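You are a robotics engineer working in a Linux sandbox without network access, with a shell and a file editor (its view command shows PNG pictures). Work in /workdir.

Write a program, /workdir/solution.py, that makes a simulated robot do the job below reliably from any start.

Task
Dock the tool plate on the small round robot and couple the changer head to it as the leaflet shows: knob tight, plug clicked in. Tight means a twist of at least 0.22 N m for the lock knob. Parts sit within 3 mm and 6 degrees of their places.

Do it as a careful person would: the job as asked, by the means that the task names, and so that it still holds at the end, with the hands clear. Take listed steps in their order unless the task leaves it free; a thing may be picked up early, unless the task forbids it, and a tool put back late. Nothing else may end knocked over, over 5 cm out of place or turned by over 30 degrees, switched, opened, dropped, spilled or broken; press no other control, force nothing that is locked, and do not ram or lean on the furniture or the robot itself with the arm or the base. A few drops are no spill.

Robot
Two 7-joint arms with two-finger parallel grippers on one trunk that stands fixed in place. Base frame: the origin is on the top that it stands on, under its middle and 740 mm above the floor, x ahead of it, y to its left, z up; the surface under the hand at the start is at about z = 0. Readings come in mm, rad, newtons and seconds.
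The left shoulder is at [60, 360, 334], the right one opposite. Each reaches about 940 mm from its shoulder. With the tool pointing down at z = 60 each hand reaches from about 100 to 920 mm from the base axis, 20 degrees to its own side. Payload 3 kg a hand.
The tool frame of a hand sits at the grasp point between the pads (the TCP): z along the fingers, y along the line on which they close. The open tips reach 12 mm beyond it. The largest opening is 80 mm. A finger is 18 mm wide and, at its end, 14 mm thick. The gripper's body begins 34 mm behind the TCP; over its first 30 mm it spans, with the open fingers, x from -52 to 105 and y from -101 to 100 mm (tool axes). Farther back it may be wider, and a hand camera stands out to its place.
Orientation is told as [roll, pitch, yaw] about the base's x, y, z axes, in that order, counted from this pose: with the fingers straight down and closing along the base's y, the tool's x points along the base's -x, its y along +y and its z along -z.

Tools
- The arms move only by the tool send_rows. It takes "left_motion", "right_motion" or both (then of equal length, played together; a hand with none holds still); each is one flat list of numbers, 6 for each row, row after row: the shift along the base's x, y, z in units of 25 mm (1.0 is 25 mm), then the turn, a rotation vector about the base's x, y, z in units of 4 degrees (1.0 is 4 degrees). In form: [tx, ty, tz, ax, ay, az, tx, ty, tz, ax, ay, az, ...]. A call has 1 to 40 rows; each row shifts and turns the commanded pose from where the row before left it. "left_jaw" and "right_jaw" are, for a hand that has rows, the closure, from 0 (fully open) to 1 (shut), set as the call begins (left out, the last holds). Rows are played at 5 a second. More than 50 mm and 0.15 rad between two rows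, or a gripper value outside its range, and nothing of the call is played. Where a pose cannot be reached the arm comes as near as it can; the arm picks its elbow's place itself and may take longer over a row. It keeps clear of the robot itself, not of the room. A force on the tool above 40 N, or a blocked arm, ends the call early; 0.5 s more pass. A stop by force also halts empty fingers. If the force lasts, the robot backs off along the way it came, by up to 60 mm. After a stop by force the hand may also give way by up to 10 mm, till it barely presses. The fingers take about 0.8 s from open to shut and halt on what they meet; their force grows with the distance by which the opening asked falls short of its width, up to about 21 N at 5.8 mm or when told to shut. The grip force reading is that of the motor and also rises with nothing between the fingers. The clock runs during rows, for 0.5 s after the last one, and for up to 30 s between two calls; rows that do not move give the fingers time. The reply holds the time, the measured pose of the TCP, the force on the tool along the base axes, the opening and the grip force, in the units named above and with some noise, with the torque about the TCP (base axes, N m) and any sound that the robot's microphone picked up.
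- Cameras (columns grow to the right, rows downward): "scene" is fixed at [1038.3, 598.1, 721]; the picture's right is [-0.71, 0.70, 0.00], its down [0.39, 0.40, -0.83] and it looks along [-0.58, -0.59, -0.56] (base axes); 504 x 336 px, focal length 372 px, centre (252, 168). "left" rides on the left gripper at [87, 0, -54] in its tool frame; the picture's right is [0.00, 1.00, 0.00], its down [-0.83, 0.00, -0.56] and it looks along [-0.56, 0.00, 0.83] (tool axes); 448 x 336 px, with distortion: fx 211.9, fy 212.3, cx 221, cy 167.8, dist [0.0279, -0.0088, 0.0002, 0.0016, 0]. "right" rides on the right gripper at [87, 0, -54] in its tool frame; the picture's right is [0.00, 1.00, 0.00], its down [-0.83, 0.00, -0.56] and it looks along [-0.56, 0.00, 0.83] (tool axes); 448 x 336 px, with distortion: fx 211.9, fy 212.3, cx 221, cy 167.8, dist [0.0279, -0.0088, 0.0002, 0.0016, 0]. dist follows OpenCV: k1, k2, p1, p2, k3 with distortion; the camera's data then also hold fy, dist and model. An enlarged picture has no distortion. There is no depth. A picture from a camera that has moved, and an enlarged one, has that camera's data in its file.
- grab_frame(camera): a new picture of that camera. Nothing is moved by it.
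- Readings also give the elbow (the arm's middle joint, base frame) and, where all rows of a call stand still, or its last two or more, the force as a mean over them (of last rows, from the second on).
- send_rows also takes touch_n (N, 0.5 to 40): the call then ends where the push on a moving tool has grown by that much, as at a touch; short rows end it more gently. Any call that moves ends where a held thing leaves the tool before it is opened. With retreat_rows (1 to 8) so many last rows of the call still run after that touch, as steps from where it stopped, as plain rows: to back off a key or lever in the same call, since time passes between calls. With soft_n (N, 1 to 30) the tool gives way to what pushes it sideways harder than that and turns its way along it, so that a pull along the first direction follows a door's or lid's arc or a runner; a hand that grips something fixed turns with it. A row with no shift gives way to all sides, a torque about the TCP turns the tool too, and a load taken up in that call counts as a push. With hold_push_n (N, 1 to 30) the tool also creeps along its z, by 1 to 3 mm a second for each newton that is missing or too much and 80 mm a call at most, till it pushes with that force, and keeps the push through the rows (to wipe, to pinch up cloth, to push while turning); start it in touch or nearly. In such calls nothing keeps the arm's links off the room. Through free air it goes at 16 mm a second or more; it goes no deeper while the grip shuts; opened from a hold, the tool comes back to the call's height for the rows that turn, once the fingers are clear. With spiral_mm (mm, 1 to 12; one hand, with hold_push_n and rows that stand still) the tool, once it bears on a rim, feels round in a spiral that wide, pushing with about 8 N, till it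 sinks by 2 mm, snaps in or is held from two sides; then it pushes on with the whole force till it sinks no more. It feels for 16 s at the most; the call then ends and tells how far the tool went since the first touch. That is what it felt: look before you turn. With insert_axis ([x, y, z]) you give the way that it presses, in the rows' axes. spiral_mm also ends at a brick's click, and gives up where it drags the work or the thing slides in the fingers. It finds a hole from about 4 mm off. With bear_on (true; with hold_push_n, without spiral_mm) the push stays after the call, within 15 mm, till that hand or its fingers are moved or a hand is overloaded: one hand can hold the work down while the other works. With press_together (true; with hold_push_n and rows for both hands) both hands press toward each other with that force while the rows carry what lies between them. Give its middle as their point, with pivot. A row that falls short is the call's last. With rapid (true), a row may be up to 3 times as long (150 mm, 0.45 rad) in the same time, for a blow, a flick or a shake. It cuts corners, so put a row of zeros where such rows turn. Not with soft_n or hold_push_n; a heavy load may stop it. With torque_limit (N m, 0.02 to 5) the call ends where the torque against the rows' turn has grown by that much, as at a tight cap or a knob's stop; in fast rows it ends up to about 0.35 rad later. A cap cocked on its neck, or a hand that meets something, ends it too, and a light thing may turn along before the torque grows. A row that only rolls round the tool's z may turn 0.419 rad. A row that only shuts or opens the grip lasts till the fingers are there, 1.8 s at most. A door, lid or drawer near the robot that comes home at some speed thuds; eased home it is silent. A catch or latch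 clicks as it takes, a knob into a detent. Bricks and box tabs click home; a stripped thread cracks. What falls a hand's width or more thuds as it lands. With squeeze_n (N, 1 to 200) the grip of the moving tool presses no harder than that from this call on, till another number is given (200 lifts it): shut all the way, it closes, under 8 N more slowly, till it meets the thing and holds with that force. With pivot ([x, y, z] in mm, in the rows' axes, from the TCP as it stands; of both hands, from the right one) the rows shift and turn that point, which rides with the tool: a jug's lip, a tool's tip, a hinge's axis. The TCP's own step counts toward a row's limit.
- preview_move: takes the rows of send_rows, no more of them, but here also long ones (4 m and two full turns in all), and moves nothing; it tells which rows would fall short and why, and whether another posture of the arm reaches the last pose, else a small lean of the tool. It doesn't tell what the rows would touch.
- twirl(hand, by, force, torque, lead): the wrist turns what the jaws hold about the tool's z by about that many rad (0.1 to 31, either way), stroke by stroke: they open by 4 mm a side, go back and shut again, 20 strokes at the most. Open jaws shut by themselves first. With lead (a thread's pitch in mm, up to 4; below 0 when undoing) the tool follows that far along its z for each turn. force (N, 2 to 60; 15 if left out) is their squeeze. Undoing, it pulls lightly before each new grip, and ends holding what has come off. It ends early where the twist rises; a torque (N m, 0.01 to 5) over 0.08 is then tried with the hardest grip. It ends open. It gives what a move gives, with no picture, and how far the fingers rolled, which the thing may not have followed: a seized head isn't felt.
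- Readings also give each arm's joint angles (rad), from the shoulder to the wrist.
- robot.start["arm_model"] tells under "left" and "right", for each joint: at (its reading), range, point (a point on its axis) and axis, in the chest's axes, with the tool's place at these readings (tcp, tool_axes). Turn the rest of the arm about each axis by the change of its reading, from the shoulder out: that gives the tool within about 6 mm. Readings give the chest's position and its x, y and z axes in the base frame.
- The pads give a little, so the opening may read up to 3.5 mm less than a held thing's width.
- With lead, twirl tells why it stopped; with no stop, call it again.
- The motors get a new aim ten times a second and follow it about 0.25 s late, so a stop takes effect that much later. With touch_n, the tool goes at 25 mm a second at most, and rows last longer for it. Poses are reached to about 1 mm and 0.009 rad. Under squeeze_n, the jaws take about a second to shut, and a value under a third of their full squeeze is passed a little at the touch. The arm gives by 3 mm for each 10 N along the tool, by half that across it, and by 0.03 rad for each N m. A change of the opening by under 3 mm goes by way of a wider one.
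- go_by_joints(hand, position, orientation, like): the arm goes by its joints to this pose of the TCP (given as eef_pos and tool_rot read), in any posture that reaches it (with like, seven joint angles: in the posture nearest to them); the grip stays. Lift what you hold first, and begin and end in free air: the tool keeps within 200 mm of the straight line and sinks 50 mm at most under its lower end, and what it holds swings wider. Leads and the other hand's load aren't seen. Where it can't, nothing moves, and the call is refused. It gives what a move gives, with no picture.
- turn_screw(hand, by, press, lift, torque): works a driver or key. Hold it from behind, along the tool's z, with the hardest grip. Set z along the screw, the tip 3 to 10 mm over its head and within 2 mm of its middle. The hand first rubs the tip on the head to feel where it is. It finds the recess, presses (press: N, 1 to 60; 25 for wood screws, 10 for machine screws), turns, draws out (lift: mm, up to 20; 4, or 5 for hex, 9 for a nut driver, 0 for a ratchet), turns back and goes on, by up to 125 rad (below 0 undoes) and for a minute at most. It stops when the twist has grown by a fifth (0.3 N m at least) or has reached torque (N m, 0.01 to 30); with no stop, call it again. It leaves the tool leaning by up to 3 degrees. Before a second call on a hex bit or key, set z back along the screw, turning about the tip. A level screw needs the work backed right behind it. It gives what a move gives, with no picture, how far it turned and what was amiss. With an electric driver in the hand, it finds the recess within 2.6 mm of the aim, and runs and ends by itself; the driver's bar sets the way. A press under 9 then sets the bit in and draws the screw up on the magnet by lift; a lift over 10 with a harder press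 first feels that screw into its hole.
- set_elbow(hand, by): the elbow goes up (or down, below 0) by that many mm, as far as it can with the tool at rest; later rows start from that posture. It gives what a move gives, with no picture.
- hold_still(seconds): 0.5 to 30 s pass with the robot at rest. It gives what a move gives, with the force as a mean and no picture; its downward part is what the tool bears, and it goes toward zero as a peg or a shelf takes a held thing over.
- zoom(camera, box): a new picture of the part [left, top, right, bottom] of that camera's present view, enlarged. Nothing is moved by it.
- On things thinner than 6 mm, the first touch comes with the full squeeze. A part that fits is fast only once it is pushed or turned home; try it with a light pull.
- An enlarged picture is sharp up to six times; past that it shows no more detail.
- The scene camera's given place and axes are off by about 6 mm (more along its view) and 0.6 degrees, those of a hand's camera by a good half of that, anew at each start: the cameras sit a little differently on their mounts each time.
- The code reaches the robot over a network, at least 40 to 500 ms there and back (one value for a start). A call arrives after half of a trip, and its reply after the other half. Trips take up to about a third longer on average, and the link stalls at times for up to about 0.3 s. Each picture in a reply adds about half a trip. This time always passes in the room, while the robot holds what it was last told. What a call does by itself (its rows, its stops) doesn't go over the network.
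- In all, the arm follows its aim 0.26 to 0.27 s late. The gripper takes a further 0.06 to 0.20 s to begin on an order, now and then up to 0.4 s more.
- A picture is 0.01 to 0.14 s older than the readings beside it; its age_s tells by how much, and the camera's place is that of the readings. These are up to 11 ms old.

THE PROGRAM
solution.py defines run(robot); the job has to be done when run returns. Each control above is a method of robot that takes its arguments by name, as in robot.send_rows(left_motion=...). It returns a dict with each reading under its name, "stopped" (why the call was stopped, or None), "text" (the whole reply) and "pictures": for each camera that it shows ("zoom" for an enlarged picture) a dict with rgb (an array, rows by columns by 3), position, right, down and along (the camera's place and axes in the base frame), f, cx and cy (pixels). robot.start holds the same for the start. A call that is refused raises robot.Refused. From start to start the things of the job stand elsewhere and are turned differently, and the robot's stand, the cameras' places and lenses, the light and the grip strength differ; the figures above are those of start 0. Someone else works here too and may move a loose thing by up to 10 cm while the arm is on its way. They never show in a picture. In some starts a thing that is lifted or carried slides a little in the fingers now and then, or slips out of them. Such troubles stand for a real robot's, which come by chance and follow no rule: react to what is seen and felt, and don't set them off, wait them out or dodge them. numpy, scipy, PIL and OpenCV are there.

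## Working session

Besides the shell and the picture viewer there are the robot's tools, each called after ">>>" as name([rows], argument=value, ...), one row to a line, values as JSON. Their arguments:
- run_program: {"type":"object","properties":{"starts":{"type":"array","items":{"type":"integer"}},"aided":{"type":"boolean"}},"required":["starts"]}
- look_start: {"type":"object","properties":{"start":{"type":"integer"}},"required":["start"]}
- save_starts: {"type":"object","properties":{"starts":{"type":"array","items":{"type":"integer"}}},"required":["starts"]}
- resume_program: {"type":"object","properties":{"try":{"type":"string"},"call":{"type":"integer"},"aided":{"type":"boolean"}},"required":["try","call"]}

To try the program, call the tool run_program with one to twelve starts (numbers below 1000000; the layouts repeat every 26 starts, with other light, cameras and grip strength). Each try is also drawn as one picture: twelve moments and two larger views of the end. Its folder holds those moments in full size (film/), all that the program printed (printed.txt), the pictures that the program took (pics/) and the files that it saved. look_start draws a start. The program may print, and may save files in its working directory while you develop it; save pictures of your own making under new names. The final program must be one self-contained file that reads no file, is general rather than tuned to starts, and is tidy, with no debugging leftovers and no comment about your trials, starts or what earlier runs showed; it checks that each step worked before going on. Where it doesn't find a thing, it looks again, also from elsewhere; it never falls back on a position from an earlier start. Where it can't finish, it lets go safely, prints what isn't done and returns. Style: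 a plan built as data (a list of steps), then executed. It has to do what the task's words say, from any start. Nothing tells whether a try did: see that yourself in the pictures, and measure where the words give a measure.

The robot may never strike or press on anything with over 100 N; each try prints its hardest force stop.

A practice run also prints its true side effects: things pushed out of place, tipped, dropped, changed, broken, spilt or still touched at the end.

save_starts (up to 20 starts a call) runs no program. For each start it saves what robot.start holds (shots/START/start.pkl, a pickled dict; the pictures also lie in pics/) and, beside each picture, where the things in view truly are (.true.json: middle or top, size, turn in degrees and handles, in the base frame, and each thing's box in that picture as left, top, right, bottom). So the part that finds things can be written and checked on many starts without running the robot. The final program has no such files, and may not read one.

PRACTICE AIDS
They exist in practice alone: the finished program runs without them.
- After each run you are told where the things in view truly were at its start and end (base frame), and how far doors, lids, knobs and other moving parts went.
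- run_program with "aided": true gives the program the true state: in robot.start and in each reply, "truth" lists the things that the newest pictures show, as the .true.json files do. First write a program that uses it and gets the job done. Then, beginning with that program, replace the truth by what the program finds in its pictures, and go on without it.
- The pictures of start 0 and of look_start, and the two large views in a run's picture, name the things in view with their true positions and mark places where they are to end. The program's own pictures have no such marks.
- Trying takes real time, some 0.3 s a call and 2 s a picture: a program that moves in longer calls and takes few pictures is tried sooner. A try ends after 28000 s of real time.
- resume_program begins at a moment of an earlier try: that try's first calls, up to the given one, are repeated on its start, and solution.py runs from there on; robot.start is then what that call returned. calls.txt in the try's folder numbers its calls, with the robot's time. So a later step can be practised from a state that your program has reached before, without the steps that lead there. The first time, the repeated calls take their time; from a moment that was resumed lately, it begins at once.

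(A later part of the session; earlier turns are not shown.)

>>> run_program(starts=[156,157,158,159,160,161,162,163,164,165,166,167], aided=true)

```text
start 156: the program ran to its end; ended at 672 s after 383 calls; force stops 0; side effects: none; picture: runs/027_start156/film.png
truly, at the start (base frame, mm): blue rest post middle [593.0, -148.0, 25.0], turned 31.0 degrees; orange rest post middle [674.0, 76.0, 25.0], turned -37.0 degrees; oval tool plate middle [169.0, 127.0, 27.0], turned 38.0 degrees; guide pin middle [820.0, -92.0, 18.0], turned -58.0 degrees; guide pin middle [481.0, -268.0, 18.0], turned 168.0 degrees; changer head middle [157.0, -74.0, 13.0], turned -146.0 degrees; lock knob middle [576.0, 35.0, 9.0], turned -46.0 degrees; code plug middle [620.0, 140.0, 22.0], turned -117.0 degrees; leaflet middle [736.0, -381.0, 133.0], turned -172.0 degrees; small round robot middle [400.0, -80.0, 50.0], turned -180.0 degrees
truly, at the end (base frame, mm): blue rest post middle [438.0, -80.0, 113.0], turned 166.0 degrees; orange rest post middle [362.0, -80.0, 113.0], turned -22.0 degrees; oval tool plate middle [527.0, 61.0, 17.0], turned -72.0 degrees; guide pin middle [820.0, -92.0, 18.0], turned -58.0 degrees; guide pin middle [481.0, -268.0, 18.0], turned 168.0 degrees; changer head middle [157.0, -74.0, 13.0], turned -146.0 degrees; lock knob middle [576.0, 35.0, 9.0], turned -46.0 degrees; code plug middle [620.0, 140.0, 22.0], turned -117.0 degrees; peg holder middle [670.0, -60.0, 9.0], turned -180.0 degrees; leaflet middle [736.0, -381.0, 133.0], turned -172.0 degrees; small round robot middle [400.0, -80.0, 50.0], turned -180.0 degrees
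TEST plate
fetch 0 True 18 s
 dropped [([527.0, 61.0, 17.0], 122), ([527.0, 61.0, 17.0], 122)]
plate: the plate is out of reach
plate: the plate is out of reach
plate: the plate is out of reach
plate: the plate is not to be seen
plate: the plate is out of reach
plate: the plate is out of reach
plate: the plate is not to be seen
fetch 1 False 436 s
cpu 239 s 278 MB

start 157: the program ran to its end; ended at 418 s after 268 calls; force stops 0; side effects: none; picture: runs/027_start157/film.png
truly, at the start (base frame, mm): blue rest post middle [644.0, -184.0, 25.0], turned -22.0 degrees; orange rest post middle [423.0, 132.0, 25.0], turned -151.0 degrees; oval tool plate middle [304.0, 142.0, 27.0], turned 1.0 degrees; guide pin middle [566.0, -172.0, 18.0], turned 156.0 degrees; guide pin middle [723.0, -195.0, 18.0], turned -159.0 degrees; changer head middle [173.0, -98.0, 13.0], turned 96.0 degrees; lock knob middle [584.0, 135.0, 9.0], turned -164.0 degrees; code plug middle [722.0, -145.0, 22.0], turned 74.0 degrees; leaflet middle [580.0, -390.0, 133.0], turned 176.0 degrees; small round robot middle [400.0, -80.0, 50.0], turned -180.0 degrees; peg holder middle [670.0, -60.0, 9.0], turned -180.0 degrees
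truly, at the end (base frame, mm): blue rest post middle [438.0, -80.0, 113.0], turned 83.0 degrees; orange rest post middle [362.0, -80.0, 113.0], turned -136.0 degrees; oval tool plate middle [400.0, -80.0, 151.0], turned -180.0 degrees; guide pin middle [566.0, -172.0, 18.0], turned 156.0 degrees; guide pin middle [723.0, -195.0, 18.0], turned -159.0 degrees; changer head middle [173.0, -98.0, 13.0], turned 96.0 degrees; lock knob middle [584.0, 135.0, 9.0], turned -164.0 degrees; code plug middle [722.0, -145.0, 22.0], turned 74.0 degrees; small round robot middle [400.0, -80.0, 50.0], turned -180.0 degrees; leaflet middle [580.0, -390.0, 133.0], turned 176.0 degrees; peg holder middle [670.0, -60.0, 9.0], turned -180.0 degrees
TEST plate
fetch 0 True 16 s
 dropped [([464.0, 148.0, 27.0], 0), ([464.0, 148.0, 27.0], 0)]
fetch 1 True 29 s
 dropped [([501.0, 140.0, 27.0], 0), ([501.0, 140.0, 27.0], 0)]
fetch 2 True 32 s
 dropped [([340.0, -128.0, 127.0], 0), ([340.0, -128.0, 127.0], 0)]
fetch 3 True 37 s
 dropped [([392.0, -144.0, 127.0], 0), ([392.0, -144.0, 127.0], 0)]
fetch 4 True 34 s
 dropped [([490.0, -92.0, 127.0], 0), ([490.0, -92.0, 127.0], 0)]
fetch 5 True 33 s
seated True
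cpu 157 s 280 MB

start 158: the program ran to its end; ended at 1119 s after 522 calls; force stops 0; side effects: none; picture: runs/027_start158/film.png
truly, at the start (base frame, mm): blue rest post middle [525.0, 357.0, 25.0], turned -151.0 degrees; orange rest post middle [241.0, 66.0, 25.0], turned -159.0 degrees; oval tool plate middle [348.0, -291.0, 27.0], turned -128.0 degrees; guide pin middle [498.0, 124.0, 18.0], turned 18.0 degrees; changer head middle [575.0, -292.0, 13.0], turned -57.0 degrees; lock knob middle [144.0, 34.0, 9.0], turned 85.0 degrees; code plug middle [551.0, 134.0, 22.0], turned -10.0 degrees; leaflet middle [715.0, 309.0, 133.0], turned -93.0 degrees; small round robot middle [430.0, -50.0, 50.0], turned -90.0 degrees; peg holder middle [410.0, 220.0, 9.0], turned -90.0 degrees
truly, at the end (base frame, mm): blue rest post middle [430.0, -12.0, 113.0], turned -61.0 degrees; orange rest post middle [430.0, -88.0, 113.0], turned 169.0 degrees; oval tool plate middle [430.0, -51.0, 151.0], turned -90.0 degrees; guide pin middle [444.0, -71.0, 146.0], turned 48.0 degrees; changer head middle [512.0, 15.0, 113.0], turned -56.0 degrees; lock knob middle [144.0, 34.0, 9.0], turned 85.0 degrees; code plug middle [551.0, 134.0, 22.0], turned -10.0 degrees; small round robot middle [430.0, -50.0, 50.0], turned -90.0 degrees; peg holder middle [410.0, 220.0, 9.0], turned -90.0 degrees
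TEST head
fetch 0 True 24 s
 dropped [([512.0, 15.0, 113.0], 0), ([512.0, 15.0, 113.0], 0)]
head: the head is not to be seen
head: the head is not to be seen
head: the head is not to be seen
fetch 1 False 724 s
cpu 395 s 284 MB

start 159: the program ran to its end; ended at 1484 s after 728 calls; force stops 0; side effects: cd head was dropped, not set down; picture: runs/027_start159/film.png
truly, at the start (base frame, mm): blue rest post middle [689.0, 96.0, 25.0], turned -78.0 degrees; orange rest post middle [754.0, -186.0, 25.0], turned -28.0 degrees; oval tool plate middle [507.0, 152.0, 27.0], turned -153.0 degrees; guide pin middle [757.0, -137.0, 18.0], turned -165.0 degrees; guide pin middle [776.0, 49.0, 18.0], turned -31.0 degrees; changer head middle [269.0, -46.0, 13.0], turned 54.0 degrees; lock knob middle [672.0, -208.0, 9.0], turned 147.0 degrees; code plug middle [620.0, 123.0, 22.0], turned -131.0 degrees; small round robot middle [500.0, -80.0, 50.0], turned -180.0 degrees; leaflet middle [741.0, -386.0, 133.0], turned -173.0 degrees
truly, at the end (base frame, mm): blue rest post middle [538.0, -80.0, 113.0], turned 146.0 degrees; orange rest post middle [462.0, -80.0, 113.0], turned 122.0 degrees; oval tool plate middle [500.0, -79.0, 151.0], turned -180.0 degrees; guide pin middle [480.0, -94.0, 146.0], turned 179.0 degrees; guide pin middle [520.0, -94.0, 146.0], turned -169.0 degrees; changer head middle [402.0, 29.0, 27.0], turned 29.0 degrees; lock knob middle [629.0, -237.0, 9.0], turned -167.0 degrees; code plug middle [620.0, 123.0, 22.0], turned -131.0 degrees; leaflet middle [743.0, -398.0, 133.0], turned -173.0 degrees; small round robot middle [500.0, -80.0, 50.0], turned 180.0 degrees
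TEST head
blue post: the blue post has left the fingers
pin 1: the pin 1 has left the fingers
fetch 0 True 12 s
 dropped [([702.0, -170.0, 13.0], 180), ([702.0, -170.0, 13.0], 180)]
head: the head is not to be seen
fetch 1 True 403 s
 dropped [([294.0, -119.0, 13.0], 180), ([294.0, -119.0, 13.0], 180)]
fetch 2 True 35 s
 dropped [([295.0, 39.0, 13.0], 180), ([295.0, 39.0, 13.0], 180)]
fetch 3 True 33 s
 dropped [([402.0, 29.0, 27.0], 90), ([402.0, 29.0, 27.0], 90)]
head: the head is out of reach
head: the head is out of reach
head: the head is not to be seen
head: the head is out of reach
head: the head is out of reach
head: the head is not to be seen
fetch 4 False 534 s
cpu 678 s 359 MB

start 160: the program ran to its end; ended at 1048 s after 683 calls; force stops 0; side effects: none; picture: runs/027_start160/film.png
truly, at the start (base frame, mm): blue rest post middle [499.0, -17.0, 25.0], turned -69.0 degrees; orange rest post middle [173.0, -120.0, 25.0], turned 177.0 degrees; oval tool plate middle [320.0, -400.0, 27.0], turned -75.0 degrees; changer head middle [489.0, -487.0, 13.0], turned -37.0 degrees; lock knob middle [150.0, -192.0, 9.0], turned 64.0 degrees; code plug middle [440.0, 59.0, 22.0], turned 35.0 degrees; leaflet middle [669.0, -50.0, 133.0], turned -103.0 degrees; small round robot middle [380.0, -200.0, 50.0], turned -90.0 degrees; peg holder middle [360.0, 70.0, 9.0], turned -90.0 degrees
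truly, at the end (base frame, mm): blue rest post middle [380.0, -162.0, 113.0], turned -36.0 degrees; oval tool plate middle [380.0, -200.0, 151.0], turned -90.0 degrees; changer head middle [524.0, -127.0, 27.0], turned 121.0 degrees; lock knob middle [150.0, -192.0, 9.0], turned 64.0 degrees; code plug middle [518.0, 104.0, 9.0], turned -169.0 degrees; leaflet middle [688.0, -50.0, 133.0], turned -98.0 degrees; small round robot middle [380.0, -200.0, 50.0], turned -90.0 degrees; peg holder middle [360.0, 70.0, 9.0], turned -90.0 degrees
TEST head
blue post: the blue post has left the fingers
blue post: the blue post has left the fingers
blue post: the blue post lies the other way round
blue post: the blue post is not where it was
fetch 0 True 15 s
 dropped [([524.0, -127.0, 27.0], 90), ([524.0, -127.0, 27.0], 90)]
head: the head is not to be seen
head: the head is not to be seen
head: the head is not to be seen
fetch 1 False 422 s
cpu 317 s 314 MB

start 161: the program ran to its end; ended at 3071 s after 1149 calls; force stops 0; side effects: none; picture: runs/027_start161/film.png
truly, at the start (base frame, mm): blue rest post middle [480.0, 115.0, 25.0], turned -114.0 degrees; orange rest post middle [819.0, -84.0, 25.0], turned 143.0 degrees; oval tool plate middle [272.0, 153.0, 27.0], turned 113.0 degrees; guide pin middle [572.0, -221.0, 18.0], turned -150.0 degrees; guide pin middle [527.0, 216.0, 18.0], turned 31.0 degrees; changer head middle [116.0, -112.0, 13.0], turned -97.0 degrees; lock knob middle [425.0, 141.0, 9.0], turned -116.0 degrees; code plug middle [682.0, -143.0, 22.0], turned -178.0 degrees; peg holder middle [670.0, -60.0, 9.0], turned -180.0 degrees; leaflet middle [579.0, -347.0, 133.0], turned -179.0 degrees; small round robot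 middle [400.0, -80.0, 50.0], turned -180.0 degrees
truly, at the end (base frame, mm): blue rest post middle [480.0, 115.0, 25.0], turned -114.0 degrees; orange rest post middle [819.0, -84.0, 25.0], turned 143.0 degrees; oval tool plate middle [272.0, 153.0, 27.0], turned 113.0 degrees; guide pin middle [572.0, -221.0, 18.0], turned -150.0 degrees; guide pin middle [527.0, 216.0, 18.0], turned 31.0 degrees; changer head middle [116.0, -112.0, 13.0], turned -97.0 degrees; lock knob middle [604.0, 124.0, 9.0], turned -105.0 degrees; code plug middle [682.0, -143.0, 22.0], turned -178.0 degrees; small round robot middle [400.0, -80.0, 50.0], turned -180.0 degrees; peg holder middle [670.0, -60.0, 9.0], turned -180.0 degrees; leaflet middle [579.0, -347.0, 133.0], turned -179.0 degrees
TEST knob
knob: no good grip on the knob
knob: no good grip on the knob
knob: no good grip on the knob
knob: the knob has left the fingers
knob: no good grip on the knob
knob: no good grip on the knob
knob: no good grip on the knob
knob: no good grip on the knob
knob: no good grip on the knob
knob: no good grip on the knob
knob: the knob has left the fingers
knob: no good grip on the knob
fetch 0 False 2969 s
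cpu 1627 s 338 MB

start 162: the program ran to its end; ended at 563 s after 305 calls; force stops 0; side effects: none; picture: runs/027_start162/film.png
truly, at the start (base frame, mm): blue rest post middle [528.0, 149.0, 25.0], turned 42.0 degrees; orange rest post middle [584.0, 134.0, 25.0], turned -162.0 degrees; oval tool plate middle [303.0, 128.0, 27.0], turned -48.0 degrees; guide pin middle [436.0, 181.0, 18.0], turned 73.0 degrees; guide pin middle [504.0, -251.0, 18.0], turned -110.0 degrees; changer head middle [135.0, -28.0, 13.0], turned -49.0 degrees; lock knob middle [777.0, 31.0, 9.0], turned 134.0 degrees; code plug middle [592.0, 24.0, 22.0], turned 24.0 degrees; leaflet middle [763.0, -359.0, 133.0], turned 171.0 degrees; small round robot middle [400.0, -80.0, 50.0], turned -180.0 degrees; peg holder middle [670.0, -60.0, 9.0], turned -180.0 degrees
truly, at the end (base frame, mm): blue rest post middle [528.0, 149.0, 25.0], turned 42.0 degrees; orange rest post middle [584.0, 134.0, 25.0], turned -162.0 degrees; oval tool plate middle [303.0, 128.0, 27.0], turned -48.0 degrees; guide pin middle [436.0, 181.0, 18.0], turned 73.0 degrees; guide pin middle [504.0, -251.0, 18.0], turned -110.0 degrees; changer head middle [135.0, -28.0, 13.0], turned -49.0 degrees; lock knob middle [704.0, 97.0, 9.0], turned -134.0 degrees; code plug middle [592.0, 24.0, 22.0], turned 24.0 degrees; small round robot middle [400.0, -80.0, 50.0], turned 180.0 degrees; peg holder middle [670.0, -60.0, 9.0], turned 180.0 degrees; leaflet middle [763.0, -359.0, 133.0], turned 171.0 degrees
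TEST knob
fetch 0 True 39 s
 dropped [([389.0, -291.0, 9.0], 0), ([389.0, -291.0, 9.0], 0)]
fetch 1 True 42 s
 dropped [([188.0, -208.0, 9.0], 0), ([188.0, -208.0, 9.0], 0)]
fetch 2 True 43 s
 dropped [([600.0, -101.0, 27.0], 0), ([600.0, -101.0, 27.0], 0)]
fetch 3 True 28 s
 dropped [([710.0, -229.0, 9.0], 0), ([710.0, -229.0, 9.0], 0)]
fetch 4 True 77 s
 dropped [([480.0, 39.0, 18.0], 90), ([480.0, 39.0, 18.0], 90)]
knob: the knob lies the other way round
fetch 5 True 179 s
cpu 193 s 277 MB

start 163: the program ran to its end; ended at 2308 s after 1095 calls; force stops 0; side effects: none; picture: runs/027_start163/film.png
truly, at the start (base frame, mm): blue rest post middle [177.0, -196.0, 25.0], turned -54.0 degrees; orange rest post middle [406.0, 68.0, 25.0], turned 109.0 degrees; oval tool plate middle [269.0, -376.0, 27.0], turned 34.0 degrees; guide pin middle [45.0, -129.0, 18.0], turned 151.0 degrees; guide pin middle [76.0, 211.0, 18.0], turned -97.0 degrees; changer head middle [571.0, -189.0, 13.0], turned -152.0 degrees; lock knob middle [23.0, 197.0, 9.0], turned -23.0 degrees; code plug middle [99.0, -100.0, 22.0], turned 56.0 degrees; leaflet middle [476.0, 225.0, 133.0], turned -52.0 degrees; small round robot middle [339.0, -85.0, 50.0], turned -45.0 degrees
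truly, at the end (base frame, mm): blue rest post middle [177.0, -196.0, 25.0], turned -54.0 degrees; orange rest post middle [406.0, 68.0, 25.0], turned 109.0 degrees; oval tool plate middle [269.0, -376.0, 27.0], turned 34.0 degrees; guide pin middle [-49.0, -225.0, 6.0], turned -65.0 degrees; guide pin middle [76.0, 211.0, 18.0], turned -97.0 degrees; changer head middle [571.0, -189.0, 13.0], turned -152.0 degrees; lock knob middle [23.0, 197.0, 9.0], turned -23.0 degrees; code plug middle [99.0, -100.0, 22.0], turned 56.0 degrees; small round robot middle [339.0, -85.0, 50.0], turned -45.0 degrees; leaflet middle [476.0, 225.0, 133.0], turned -52.0 degrees
TEST pin 1
pin 1: the pin 1 is not where it was
fetch 0 True 73 s
 dropped [([-49.0, -225.0, 6.0], 90), ([76.0, 211.0, 18.0], 0)]
pin 1: the pin 1 is not where it was
pin 1: the pin 1 is not where it was
pin 1: the pin 1 is out of reach
pin 1: the pin 1 is not where it was
pin 1: the pin 1 is not where it was
pin 1: the pin 1 is not to be seen
pin 1: the pin 1 is not where it was
pin 1: the pin 1 is out of reach
pin 1: the pin 1 is out of reach
fetch 1 False 2138 s
cpu 1183 s 426 MB

start 164: the program ran to its end; ended at 1028 s after 540 calls; force stops 0; side effects: none; picture: runs/027_start164/film.png
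truly, at the start (base frame, mm): blue rest post middle [703.0, 49.0, 25.0], turned -175.0 degrees; orange rest post middle [652.0, 63.0, 25.0], turned -6.0 degrees; oval tool plate middle [155.0, -8.0, 27.0], turned -80.0 degrees; guide pin middle [607.0, 159.0, 18.0], turned 51.0 degrees; guide pin middle [585.0, -160.0, 18.0], turned -63.0 degrees; changer head middle [241.0, 162.0, 13.0], turned -32.0 degrees; lock knob middle [808.0, -144.0, 9.0], turned -52.0 degrees; code plug middle [515.0, 92.0, 22.0], turned 132.0 degrees; leaflet middle [645.0, -350.0, 133.0], turned 178.0 degrees; small round robot middle [400.0, -80.0, 50.0], turned -180.0 degrees
truly, at the end (base frame, mm): blue rest post middle [436.0, -82.0, 114.0], turned -78.0 degrees; orange rest post middle [362.0, -80.0, 113.0], turned -21.0 degrees; oval tool plate middle [455.0, -54.0, 138.0], turned 142.0 degrees; guide pin middle [607.0, 159.0, 18.0], turned 51.0 degrees; guide pin middle [585.0, -160.0, 18.0], turned -63.0 degrees; changer head middle [241.0, 162.0, 13.0], turned -32.0 degrees; lock knob middle [808.0, -144.0, 9.0], turned -52.0 degrees; code plug middle [515.0, 92.0, 22.0], turned 132.0 degrees; leaflet middle [645.0, -350.0, 133.0], turned 178.0 degrees; small round robot middle [400.0, -80.0, 50.0], turned 180.0 degrees; peg holder middle [670.0, -60.0, 9.0], turned -180.0 degrees
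TEST plate
fetch 0 True 13 s
 dropped [([447.0, -36.0, 136.0], 28), ([447.0, -36.0, 136.0], 28)]
fetch 1 True 57 s
 dropped [([444.0, -8.0, 127.0], 0), ([444.0, -8.0, 127.0], 0)]
fetch 2 True 22 s
 dropped [([432.0, -27.0, 145.0], 23), ([432.0, -27.0, 145.0], 23)]
fetch 3 True 51 s
 dropped [([455.0, -54.0, 138.0], 56), ([455.0, -54.0, 138.0], 56)]
plate: the plate is out of reach
plate: the plate is not to be seen
plate: the plate is not to be seen
plate: the plate is out of reach
plate: the plate is not to be seen
fetch 4 False 669 s
cpu 506 s 304 MB

start 165: the program ran to its end; ended at 825 s after 460 calls; force stops 0; side effects: none; picture: runs/027_start165/film.png
truly, at the start (base frame, mm): blue rest post middle [523.0, 64.0, 25.0], turned 165.0 degrees; orange rest post middle [163.0, 193.0, 25.0], turned -150.0 degrees; oval tool plate middle [285.0, -369.0, 27.0], turned -168.0 degrees; changer head middle [478.0, -333.0, 13.0], turned 23.0 degrees; lock knob middle [133.0, -187.0, 9.0], turned -165.0 degrees; code plug middle [168.0, -8.0, 22.0], turned -176.0 degrees; leaflet middle [661.0, 45.0, 133.0], turned -88.0 degrees; small round robot middle [380.0, -100.0, 50.0], turned -90.0 degrees
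truly, at the end (base frame, mm): blue rest post middle [380.0, -62.0, 113.0], turned 61.0 degrees; orange rest post middle [380.0, -138.0, 113.0], turned -76.0 degrees; oval tool plate middle [593.0, -228.0, 23.0], turned 92.0 degrees; changer head middle [478.0, -333.0, 13.0], turned 23.0 degrees; lock knob middle [133.0, -187.0, 9.0], turned -165.0 degrees; code plug middle [168.0, -8.0, 22.0], turned -176.0 degrees
TEST plate
plate: the plate is not where it was
fetch 0 True 36 s
 dropped [([593.0, -228.0, 23.0], 142), ([593.0, -228.0, 23.0], 142)]
plate: the plate is not to be seen
plate: the plate is not to be seen
plate: the plate is not to be seen
fetch 1 False 551 s
cpu 264 s 285 MB

start 166: the program ran to its end; ended at 1020 s after 510 calls; force stops 0; side effects: none; picture: runs/027_start166/film.png
truly, at the start (base frame, mm): blue rest post middle [809.0, -159.0, 25.0], turned -92.0 degrees; orange rest post middle [757.0, -24.0, 25.0], turned 29.0 degrees; oval tool plate middle [345.0, 42.0, 27.0], turned -42.0 degrees; guide pin middle [910.0, -147.0, 18.0], turned -159.0 degrees; guide pin middle [642.0, 110.0, 18.0], turned 24.0 degrees; changer head middle [486.0, -262.0, 13.0], turned -3.0 degrees; lock knob middle [704.0, 124.0, 9.0], turned 133.0 degrees; code plug middle [818.0, 109.0, 22.0], turned -126.0 degrees; small round robot middle [600.0, -80.0, 50.0], turned -180.0 degrees; leaflet middle [843.0, -348.0, 133.0], turned 174.0 degrees
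truly, at the end (base frame, mm): blue rest post middle [638.0, -80.0, 113.0], turned 45.0 degrees; orange rest post middle [562.0, -80.0, 113.0], turned 120.0 degrees; oval tool plate middle [600.0, -79.0, 151.0], turned 180.0 degrees; guide pin middle [580.0, -94.0, 146.0], turned -102.0 degrees; guide pin middle [620.0, -95.0, 146.0], turned 78.0 degrees; changer head middle [686.0, -30.0, 127.0], turned -49.0 degrees; lock knob middle [704.0, 124.0, 9.0], turned 133.0 degrees; code plug middle [818.0, 109.0, 22.0], turned -126.0 degrees; small round robot middle [600.0, -80.0, 50.0], turned -180.0 degrees; leaflet middle [843.0, -348.0, 133.0], turned 174.0 degrees
TEST head
fetch 0 True 15 s
 dropped [([686.0, -30.0, 127.0], 90), ([686.0, -30.0, 127.0], 90)]
head: the head is out of reach
head: the head is not to be seen
head: the head is not to be seen
head: the head is not to be seen
fetch 1 False 692 s
cpu 522 s 293 MB

start 167: the program ran to its end; ended at 1177 s after 550 calls; force stops 0; side effects: none; picture: runs/027_start167/film.png
truly, at the start (base frame, mm): blue rest post middle [488.0, 12.0, 25.0], turned 21.0 degrees; orange rest post middle [132.0, -96.0, 25.0], turned -128.0 degrees; oval tool plate middle [285.0, -425.0, 27.0], turned -69.0 degrees; guide pin middle [174.0, 73.0, 18.0], turned 18.0 degrees; changer head middle [540.0, -367.0, 13.0], turned 10.0 degrees; lock knob middle [266.0, -23.0, 9.0], turned -102.0 degrees; code plug middle [537.0, 142.0, 22.0], turned -144.0 degrees; small round robot middle [430.0, -150.0, 50.0], turned -90.0 degrees; leaflet middle [706.0, 68.0, 133.0], turned -85.0 degrees; peg holder middle [410.0, 120.0, 9.0], turned -90.0 degrees
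truly, at the end (base frame, mm): blue rest post middle [430.0, -112.0, 113.0], turned -9.0 degrees; oval tool plate middle [430.0, -149.0, 151.0], turned -90.0 degrees; guide pin middle [445.0, -169.0, 146.0], turned 33.0 degrees; guide pin middle [446.0, -129.0, 146.0], turned -164.0 degrees; changer head middle [496.0, 103.0, 21.0], turned -104.0 degrees; lock knob middle [266.0, -23.0, 9.0], turned -102.0 degrees; code plug middle [483.0, 173.0, 9.0], turned -121.0 degrees; small round robot middle [430.0, -150.0, 50.0], turned -90.0 degrees; leaflet middle [813.0, 77.0, 133.0], turned -90.0 degrees; peg holder middle [408.0, 121.0, 9.0], turned -91.0 degrees
TEST head
fetch 0 True 20 s
 dropped [([496.0, 103.0, 21.0], 160), ([496.0, 103.0, 21.0], 160)]
head: the head is out of reach
head: the head is not to be seen
head: the head is out of reach
head: the head is not to be seen
head: the head is out of reach
head: the head is not to be seen
fetch 1 False 770 s
cpu 543 s 293 MB
```

```bash
cd /workdir; ls; cat build.sh; cat tr.sh; wc -l src/*.py; ls runs | tail -30
```

```text
build.sh
dev
main.py
mont.py
pics
runs
shots
solution.py
src
src_012
src_013
src_015
src_016
src_017
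src_022
src_025
start0
tr.sh
v
#!/bin/bash
cd /workdir; cat src/*.py > main.py
if [ "$1" = final ]; then cp main.py solution.py; else cat main.py dev/wrap.py $1 > solution.py; fi
python3 -c "exec(open('main.py').read())" && wc -l main.py
#!/bin/bash
# usage: tr.sh run_start [from] [to]
awk -v a=${2:-0} -v b=${3:-99999} '/Traceback/{exit} $1+0>=a && $1+0<=b' runs/$1/dev.txt | sed -E "s/send_ //; s/ \{\}//; s/(left|right)_jaw/jaw/; s/'//g; s/ +/ /g; s/ q *$//" | cut -c1-${W:-200}
   119 src/1_geometry.py
   228 src/2_shapes.py
   506 src/3_vision.py
   246 src/4_arm.py
   424 src/5_plan.py
   639 src/6_job.py
  2162 total
024_start119
024_start122
024_start33
024_start81
024_start91
025_start130
025_start132
025_start133
025_start134
025_start136
025_start137
025_start139
025_start141
025_start142
025_start144
025_start146
025_start149
026_start134
027_start156
027_start157
027_start158
027_start159
027_start160
027_start161
027_start162
027_start163
027_start164
027_start165
027_start166
027_start167
```

```bash
cd /workdir; cat src/1_geometry.py src/2_shapes.py
```

```text
"""Dock the tool plate on the round robot and couple the changer head to it.

Lengths are in mm and angles in degrees, in the robot's base frame, unless a name says otherwise.
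A pose is a 4 x 4 matrix. A hand's state is (x, y, z, yaw, pitch): its fingers always close level.
"""
import copy
import itertools
from contextlib import suppress
from dataclasses import dataclass, field, replace
from functools import lru_cache

import cv2
import numpy as np
from numpy.lib.stride_tricks import sliding_window_view
from scipy.ndimage import gaussian_filter1d
from scipy.optimize import least_squares
from scipy.sparse.csgraph import dijkstra
from scipy.spatial import ConvexHull, KDTree
from scipy.spatial.distance import cdist
from scipy.spatial.transform import Rotation


class Trouble(Exception):
    """Something did not work out; the step may be tried again."""
    weight = 1


class DeadEnd(Trouble):
    """Every way was tried, so that trying again is less likely to help."""
    weight = 4


def ask(robot, control, **arguments):
    try:
        return getattr(robot, control)(**arguments)
    except robot.Refused as refusal:
        raise Trouble(f"{control} was refused: {refusal}") from refusal


# ------------------------------------------------------------------------------------ geometry

UP = np.array([0.0, 0.0, 1.0])
TOOL_DOWN = np.diag([-1.0, 1.0, -1.0, 1.0])


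def pose(place=(0, 0, 0), yaw=0.0, pitch=0.0, roll=0.0):
    matrix = np.eye(4)
    matrix[:3, :3] = Rotation.from_euler("xyz", [roll, pitch, yaw], degrees=True).as_matrix()
    matrix[:3, 3] = place
    return matrix


def tool_poses(states):
    """The tool's poses for an array of hand states."""
    states = np.reshape(states, (-1, 5))
    matrices = np.tile(np.eye(4), (len(states), 1, 1))
    matrices[:, :3, :3] = Rotation.from_euler("yz", states[:, [4, 3]], degrees=True).as_matrix()
    matrices[:, :3, 3] = states[:, :3]
    return matrices @ TOOL_DOWN


def state_of(tool):
    """The hand state nearest to a pose of the tool."""
    turn = (tool @ TOOL_DOWN)[:3, :3]
    angles = np.degrees([np.arctan2(-turn[0, 1], turn[1, 1]), np.arctan2(-turn[2, 0], turn[2, 2])])
    return np.r_[tool[:3, 3], angles]


def nudge(offsets):
    """A small motion, given as a shift and a rotation vector."""
    matrix = np.eye(4)
    matrix[:3, :3] = cv2.Rodrigues(np.radians(offsets[3:]))[0]
    matrix[:3, 3] = offsets[:3]
    return matrix


def inverse(matrix):
    return np.linalg.inv(matrix)


def moved(matrix, points):
    return np.asarray(points, float) @ matrix[:3, :3].T + matrix[:3, 3]


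def length(vectors):
    return np.linalg.norm(vectors, axis=-1)


def unit(vectors):
    return vectors / np.maximum(length(vectors), 1e-9)[..., None]


def heading(vector):
    return np.degrees(np.arctan2(vector[..., 1], vector[..., 0]))


def direction(yaw):
    return np.array([np.cos(np.radians(yaw)), np.sin(np.radians(yaw)), 0.0])


def wrapped(angle):
    return (angle + 180) % 360 - 180


def angle_between(first, second):
    return float(np.degrees(np.arccos(np.clip(first @ second, -1, 1))))


def hull_of(*groups):
    """The corners of the least convex area that holds some groups of flat points."""
    points = np.vstack(groups).astype(np.float32)
    return cv2.convexHull(points)[:, 0] if len(points) else points


def thinned(points, step):
    """Indices of about one point for each cube of the given size."""
    return np.unique(np.floor(points / step + 0.37).astype(int), axis=0, return_index=True)[1]


# -------------------------------------------------------------------------------------- shapes

CAMERA_IN_TOOL = np.array([[0, -0.827, -0.562, 87], [1, 0, 0, 0], [0, -0.562, 0.827, -54], [0, 0, 0, 1]])


class Solid:
    """A convex piece of one colour."""

    def __init__(self, colour, *corners):
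        self.colour = colour
        self.hull = ConvexHull(np.vstack(corners))
        self.corners = self.hull.points[self.hull.vertices]
        self.planes = np.unique(self.hull.equations.round(4) + 0.0, axis=0)

    def edges(self, step):
        """Rows of: a point on an edge, the edge's direction, the normals of its two faces."""
        hull, rows = self.hull, []
        for face, others in enumerate(hull.neighbors):
            for other in others[others > face]:
                first, second = hull.equations[[face, other], :3]
                if first @ second < 0.99999:
                    a, b = hull.points[np.intersect1d(hull.simplices[face], hull.simplices[other])]
                    count = max(1, round(length(b - a) / step))
                    rows += [np.r_[a + (b - a) * (i + 0.5) / count, unit(b - a), first, second]
                             for i in range(count)]
        return np.array(rows)

    def faces(self, step):
        """Rows of: a point on the surface, the normal there."""
        rows = []
        for (a, b, c), plane in zip(self.hull.points[self.hull.simplices], self.hull.equations):
            count = int(2 * max(length(b - a), length(c - a)) / step) + 1
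            u, v = (np.mgrid[:count, :count].reshape(2, -1, 1) + 1 / 3) / count
            points = (a + u * (b - a) + v * (c - a))[(u + v)[:, 0] < 1]
            rows.append(np.c_[points, np.tile(plane[:3], (len(points), 1))])
        rows = np.vstack(rows)
        return rows[thinned(rows[:, :3], step)]

    def distance(self, points):
        """How far points lie outside: exact over a face, too small beside an edge."""
        return (points @ self.planes[:, :3].T + self.planes[:, 3]).max(-1)

    def hides(self, points, eye):
        height = points @ self.planes[:, :3].T + self.planes[:, 3] + 0.3
        climb = (eye - points) @ self.planes[:, :3].T
        crossing = -height / np.where(np.abs(climb) < 1e-9, 1e-9, climb)
        enter = np.where(climb < 0, crossing, 0).max(1)
        return enter < np.where(climb >= 0, crossing, 1).min(1)


@dataclass
class Mark:
    """A ring on a top or bottom face or, with no inner radius, the mouth of a hole and the colour round it."""
    centre: tuple
    outer: float
    inner: float = 0.0
    colour: str = ""


class Shape:
    """A thing's solids and marks, with points on its edges and faces. Its foot is at z = 0.

    Solids given as bulk take up room, but are too rough to be matched with pictures.
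    """

    def __init__(self, solids, marks=(), step=2.5, bulk=()):
        self.solids, self.marks = [*solids, *bulk], marks
        self.corners = np.vstack([solid.corners for solid in self.solids])
        low, high = self.corners.min(0), self.corners.max(0)
        self.size, self.middle = high - low, (low + high) / 2
        self.radius = length(self.corners - self.middle).max()
        edges, faces, colours = [solid.edges(step) for solid in solids], [], []
        for solid in solids:
            rows = solid.faces(step)
            for mark in marks:
                rows = rows[length(rows[:, :3] - mark.centre) > mark.outer + 1]
            faces.append(rows)
            colours += [solid.colour] * len(rows)
        for mark in marks:
            out, up = circle(1, 0, 28), np.tile(UP if mark.centre[2] else -UP, (28, 1))
            edges += [np.c_[mark.centre + radius * out, np.cross(up, out), up, up]
                      for radius in (mark.inner, mark.outer) if radius]
            if mark.colour:
                radius = (mark.inner + mark.outer) / 2 if mark.inner else mark.outer + 1
                faces.append(np.c_[mark.centre + radius * out, up])
                colours += [mark.colour] * 28
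        self.edges, self.faces, self.colours = np.vstack(edges), np.vstack(faces), np.array(colours)
        skin = np.vstack([self.corners, self.edges[:, :3], self.faces[:, :3]]
                         + [solid.faces(step)[:, :3] for solid in bulk])
        self.skin = skin[thinned(skin, max(step, 4))]

    def distance(self, points):
        return np.min([solid.distance(points) for solid in self.solids], axis=0)

    def hides(self, points, eye):
        hidden = length(np.cross(unit(points - eye), self.middle - eye)) < self.radius
        if hidden.any():
            hidden[hidden] = np.any([solid.hides(points[hidden], eye) for solid in self.solids], axis=0)
        return hidden


def circle(radius, z, count=32):
    return np.array([radius * direction(360 * i / count) + z * UP for i in range(count)])


def box(x, y, z):
    return np.array(list(itertools.product(x, y, z)), float)


def turned(colour, *profile, count=32):
    """A round solid from pairs of radius and height."""
    return Solid(colour, *[circle(radius, z, count) for radius, z in profile])


def oval(colour, radius, half_width, height):
    """A disc with two flat sides."""
    limit = np.degrees(np.arcsin(half_width / radius))
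    rim = np.array([side * radius * direction(a) for a in np.linspace(-limit, limit, 13) for side in (1, -1)])
    return Solid(colour, rim, rim + height * UP)


def rest_post(colour, spigot, pin):
    return Shape([turned(colour, (spigot - 1.2, 0), (spigot, 1.5), (spigot, 12)),
                  turned(colour, (10, 12), (10, 36)),
                  turned(colour, (pin, 36), (pin, 45), (pin - 1.5, 49))])


@lru_cache(None)
def hand_shape(opening, with_camera=True):
    """The gripper, in the tool's frame."""
    gap = opening / 2
    fingers = [Solid("", box((-9, 9), (side * gap, side * (gap + 14)), (-8, 12)),
                     box((-10.5, 10.5), (side * (gap + 13), side * (gap + 28)), (-34,))) for side in (1, -1)]
    palm = Solid("", box((-19, 19), (-101, 101), (-34,)), box((-32, 32), (-103, 103), (-85, -160)))
    sensor = Solid("", box((-52, -20), (-16, 16), (-78, -42)))
    camera = Solid("", moved(CAMERA_IN_TOOL, box((-13, 13), (-13, 13), (-25, 0))))
    stalk = Solid("", box((88,), (-6, 6), (-76, -62)), box((28,), (-6, 6), (-96, -80)))
    return Shape(fingers + [palm, sensor] + [camera, stalk] * with_camera, step=12)


ROUND_PARTS = ("blue post", "orange post", "pin", "knob", "plug")
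FLAT_TOPS = {"round robot": 100, "holder": 18, "plate": 140, "head": 166}
PIN_HOLES = [(-20, 15), (20, 15)]
RINGS = [Mark((-38, 0, 100), 14.95, 12, "blue ink"), Mark((38, 0, 100), 14.95, 12, "orange ink")]
DRUM = [turned("grey", (118, 88), (118, 100), count=72), turned("", (126, 10), (126, 45), (118, 86), count=72)]
SHAPES = {
    "drum": Shape(DRUM, step=10),
    "round robot": Shape([], [Mark((0, 0, 100), 118), *RINGS], step=10, bulk=DRUM),
    "blue post": rest_post("blue", 6, 5),
    "orange post": rest_post("orange", 5, 3.5),
    "plate": Shape(
        [oval("gold", 51.6, 26.8, 16), turned("", (3.8, 16), (3.8, 54), count=16)],
        [Mark((-38, 0, 16), 8.4, 6.7, "not gold"), Mark((38, 0, 16), 8.4, 6.7)]
        + [Mark((*hole, 16), 7.3) for hole in PIN_HOLES] + [Mark((x, 0, 0), 5.3) for x in (-38, 38)], step=3),
    "pin": Shape([turned("steel", (5, 0), (6, 1), (6, 30), (3.5, 36))], step=1.5),
    "head": Shape(
        [oval("grey", 45.8, 26.7, 26), Solid("blue", box((-75.5, -45), (-16.8, 16.8), (0, 21.5))),
         Solid("black", box((45.7, 81.8), (-17.8, 17.8), (0, 26)))],
        [Mark((0, 0, 26), 5.5), Mark((64, 0, 26), 7.3)] + [Mark((*hole, 26), 7.3) for hole in PIN_HOLES], step=3,
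        bulk=[Solid("", box((-87, -75), (-13, 13), (6, 16)))]),
    "knob": Shape([turned("red", (17.2, 0), (16.7, 18))],
                  [Mark((0, 0, 18), 6.4, 4.4, "not red"), Mark((0, 0, 0), 4.5, colour="not gold")]),
    "plug": Shape([turned("", (5.5, 0), (6, 1), (6, 10)), turned("", (9, 10), (9, 20.1)),
                   turned("green", (8.9, 20.1), (8.9, 37.1), (5.8, 43.2))]),
    "holder": Shape([Solid("white", box((-75, 75), (-50, 50), (0, 18)))], step=8),
    "leaflet": Shape([Solid("white", box((-210, 210), (-95, -93), (0,)), box((-210, 210), (52, 54), (265,)))], step=14,
                     bulk=[Solid("", box((-208, 208), (-90, 96), (0,)), box((-208, 208), (54,), (260,)))]),
    "mast": Shape([turned("", (55, 0), (55, 50)), Solid("", box((-130, 70), (-35, 35), (50, 115))),
                   Solid("", circle(22, 115, 12), circle(22, 800, 12) - (165, 0, 0))], step=14),
    "arm base": Shape([turned("", (80, 0), (70, 400)),
                       Solid("", box((-155, 35), (-100, 100), (0, 20)), box((-155, 0), (-75, 75), (110,)))], step=20),
}


@dataclass
class Thing:
    """A shape at a pose."""
    name: str
    pose: np.ndarray
    shape: Shape = None
    score: float = 0.0

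    def __post_init__(self):
        self.shape = self.shape or SHAPES[self.name]

    @property
    def middle(self):
        return moved(self.pose, self.shape.middle)

    @property
    def skin(self):
        return moved(self.pose, self.shape.skin)

    def at(self, new_pose):
        return Thing(self.name, new_pose, self.shape, self.score)

    def distance(self, points):
        return self.shape.distance(moved(inverse(self.pose), points))

    def hides(self, points, eye):
        back = inverse(self.pose)
        return self.shape.hides(moved(back, points), moved(back, eye))


def doubted(thing, doubt):
    return replace(thing, score=thing.score - doubt)


def by_score(thing):
    return thing.score


def best_first(things):
    return sorted(things, key=by_score, reverse=True)


def tilt_of(thing):
    return angle_between(thing.pose[:3, 2], UP)


def upright(thing):
    return tilt_of(thing) < 18


def on_edge(thing):
    return 50 < tilt_of(thing) < 140
```

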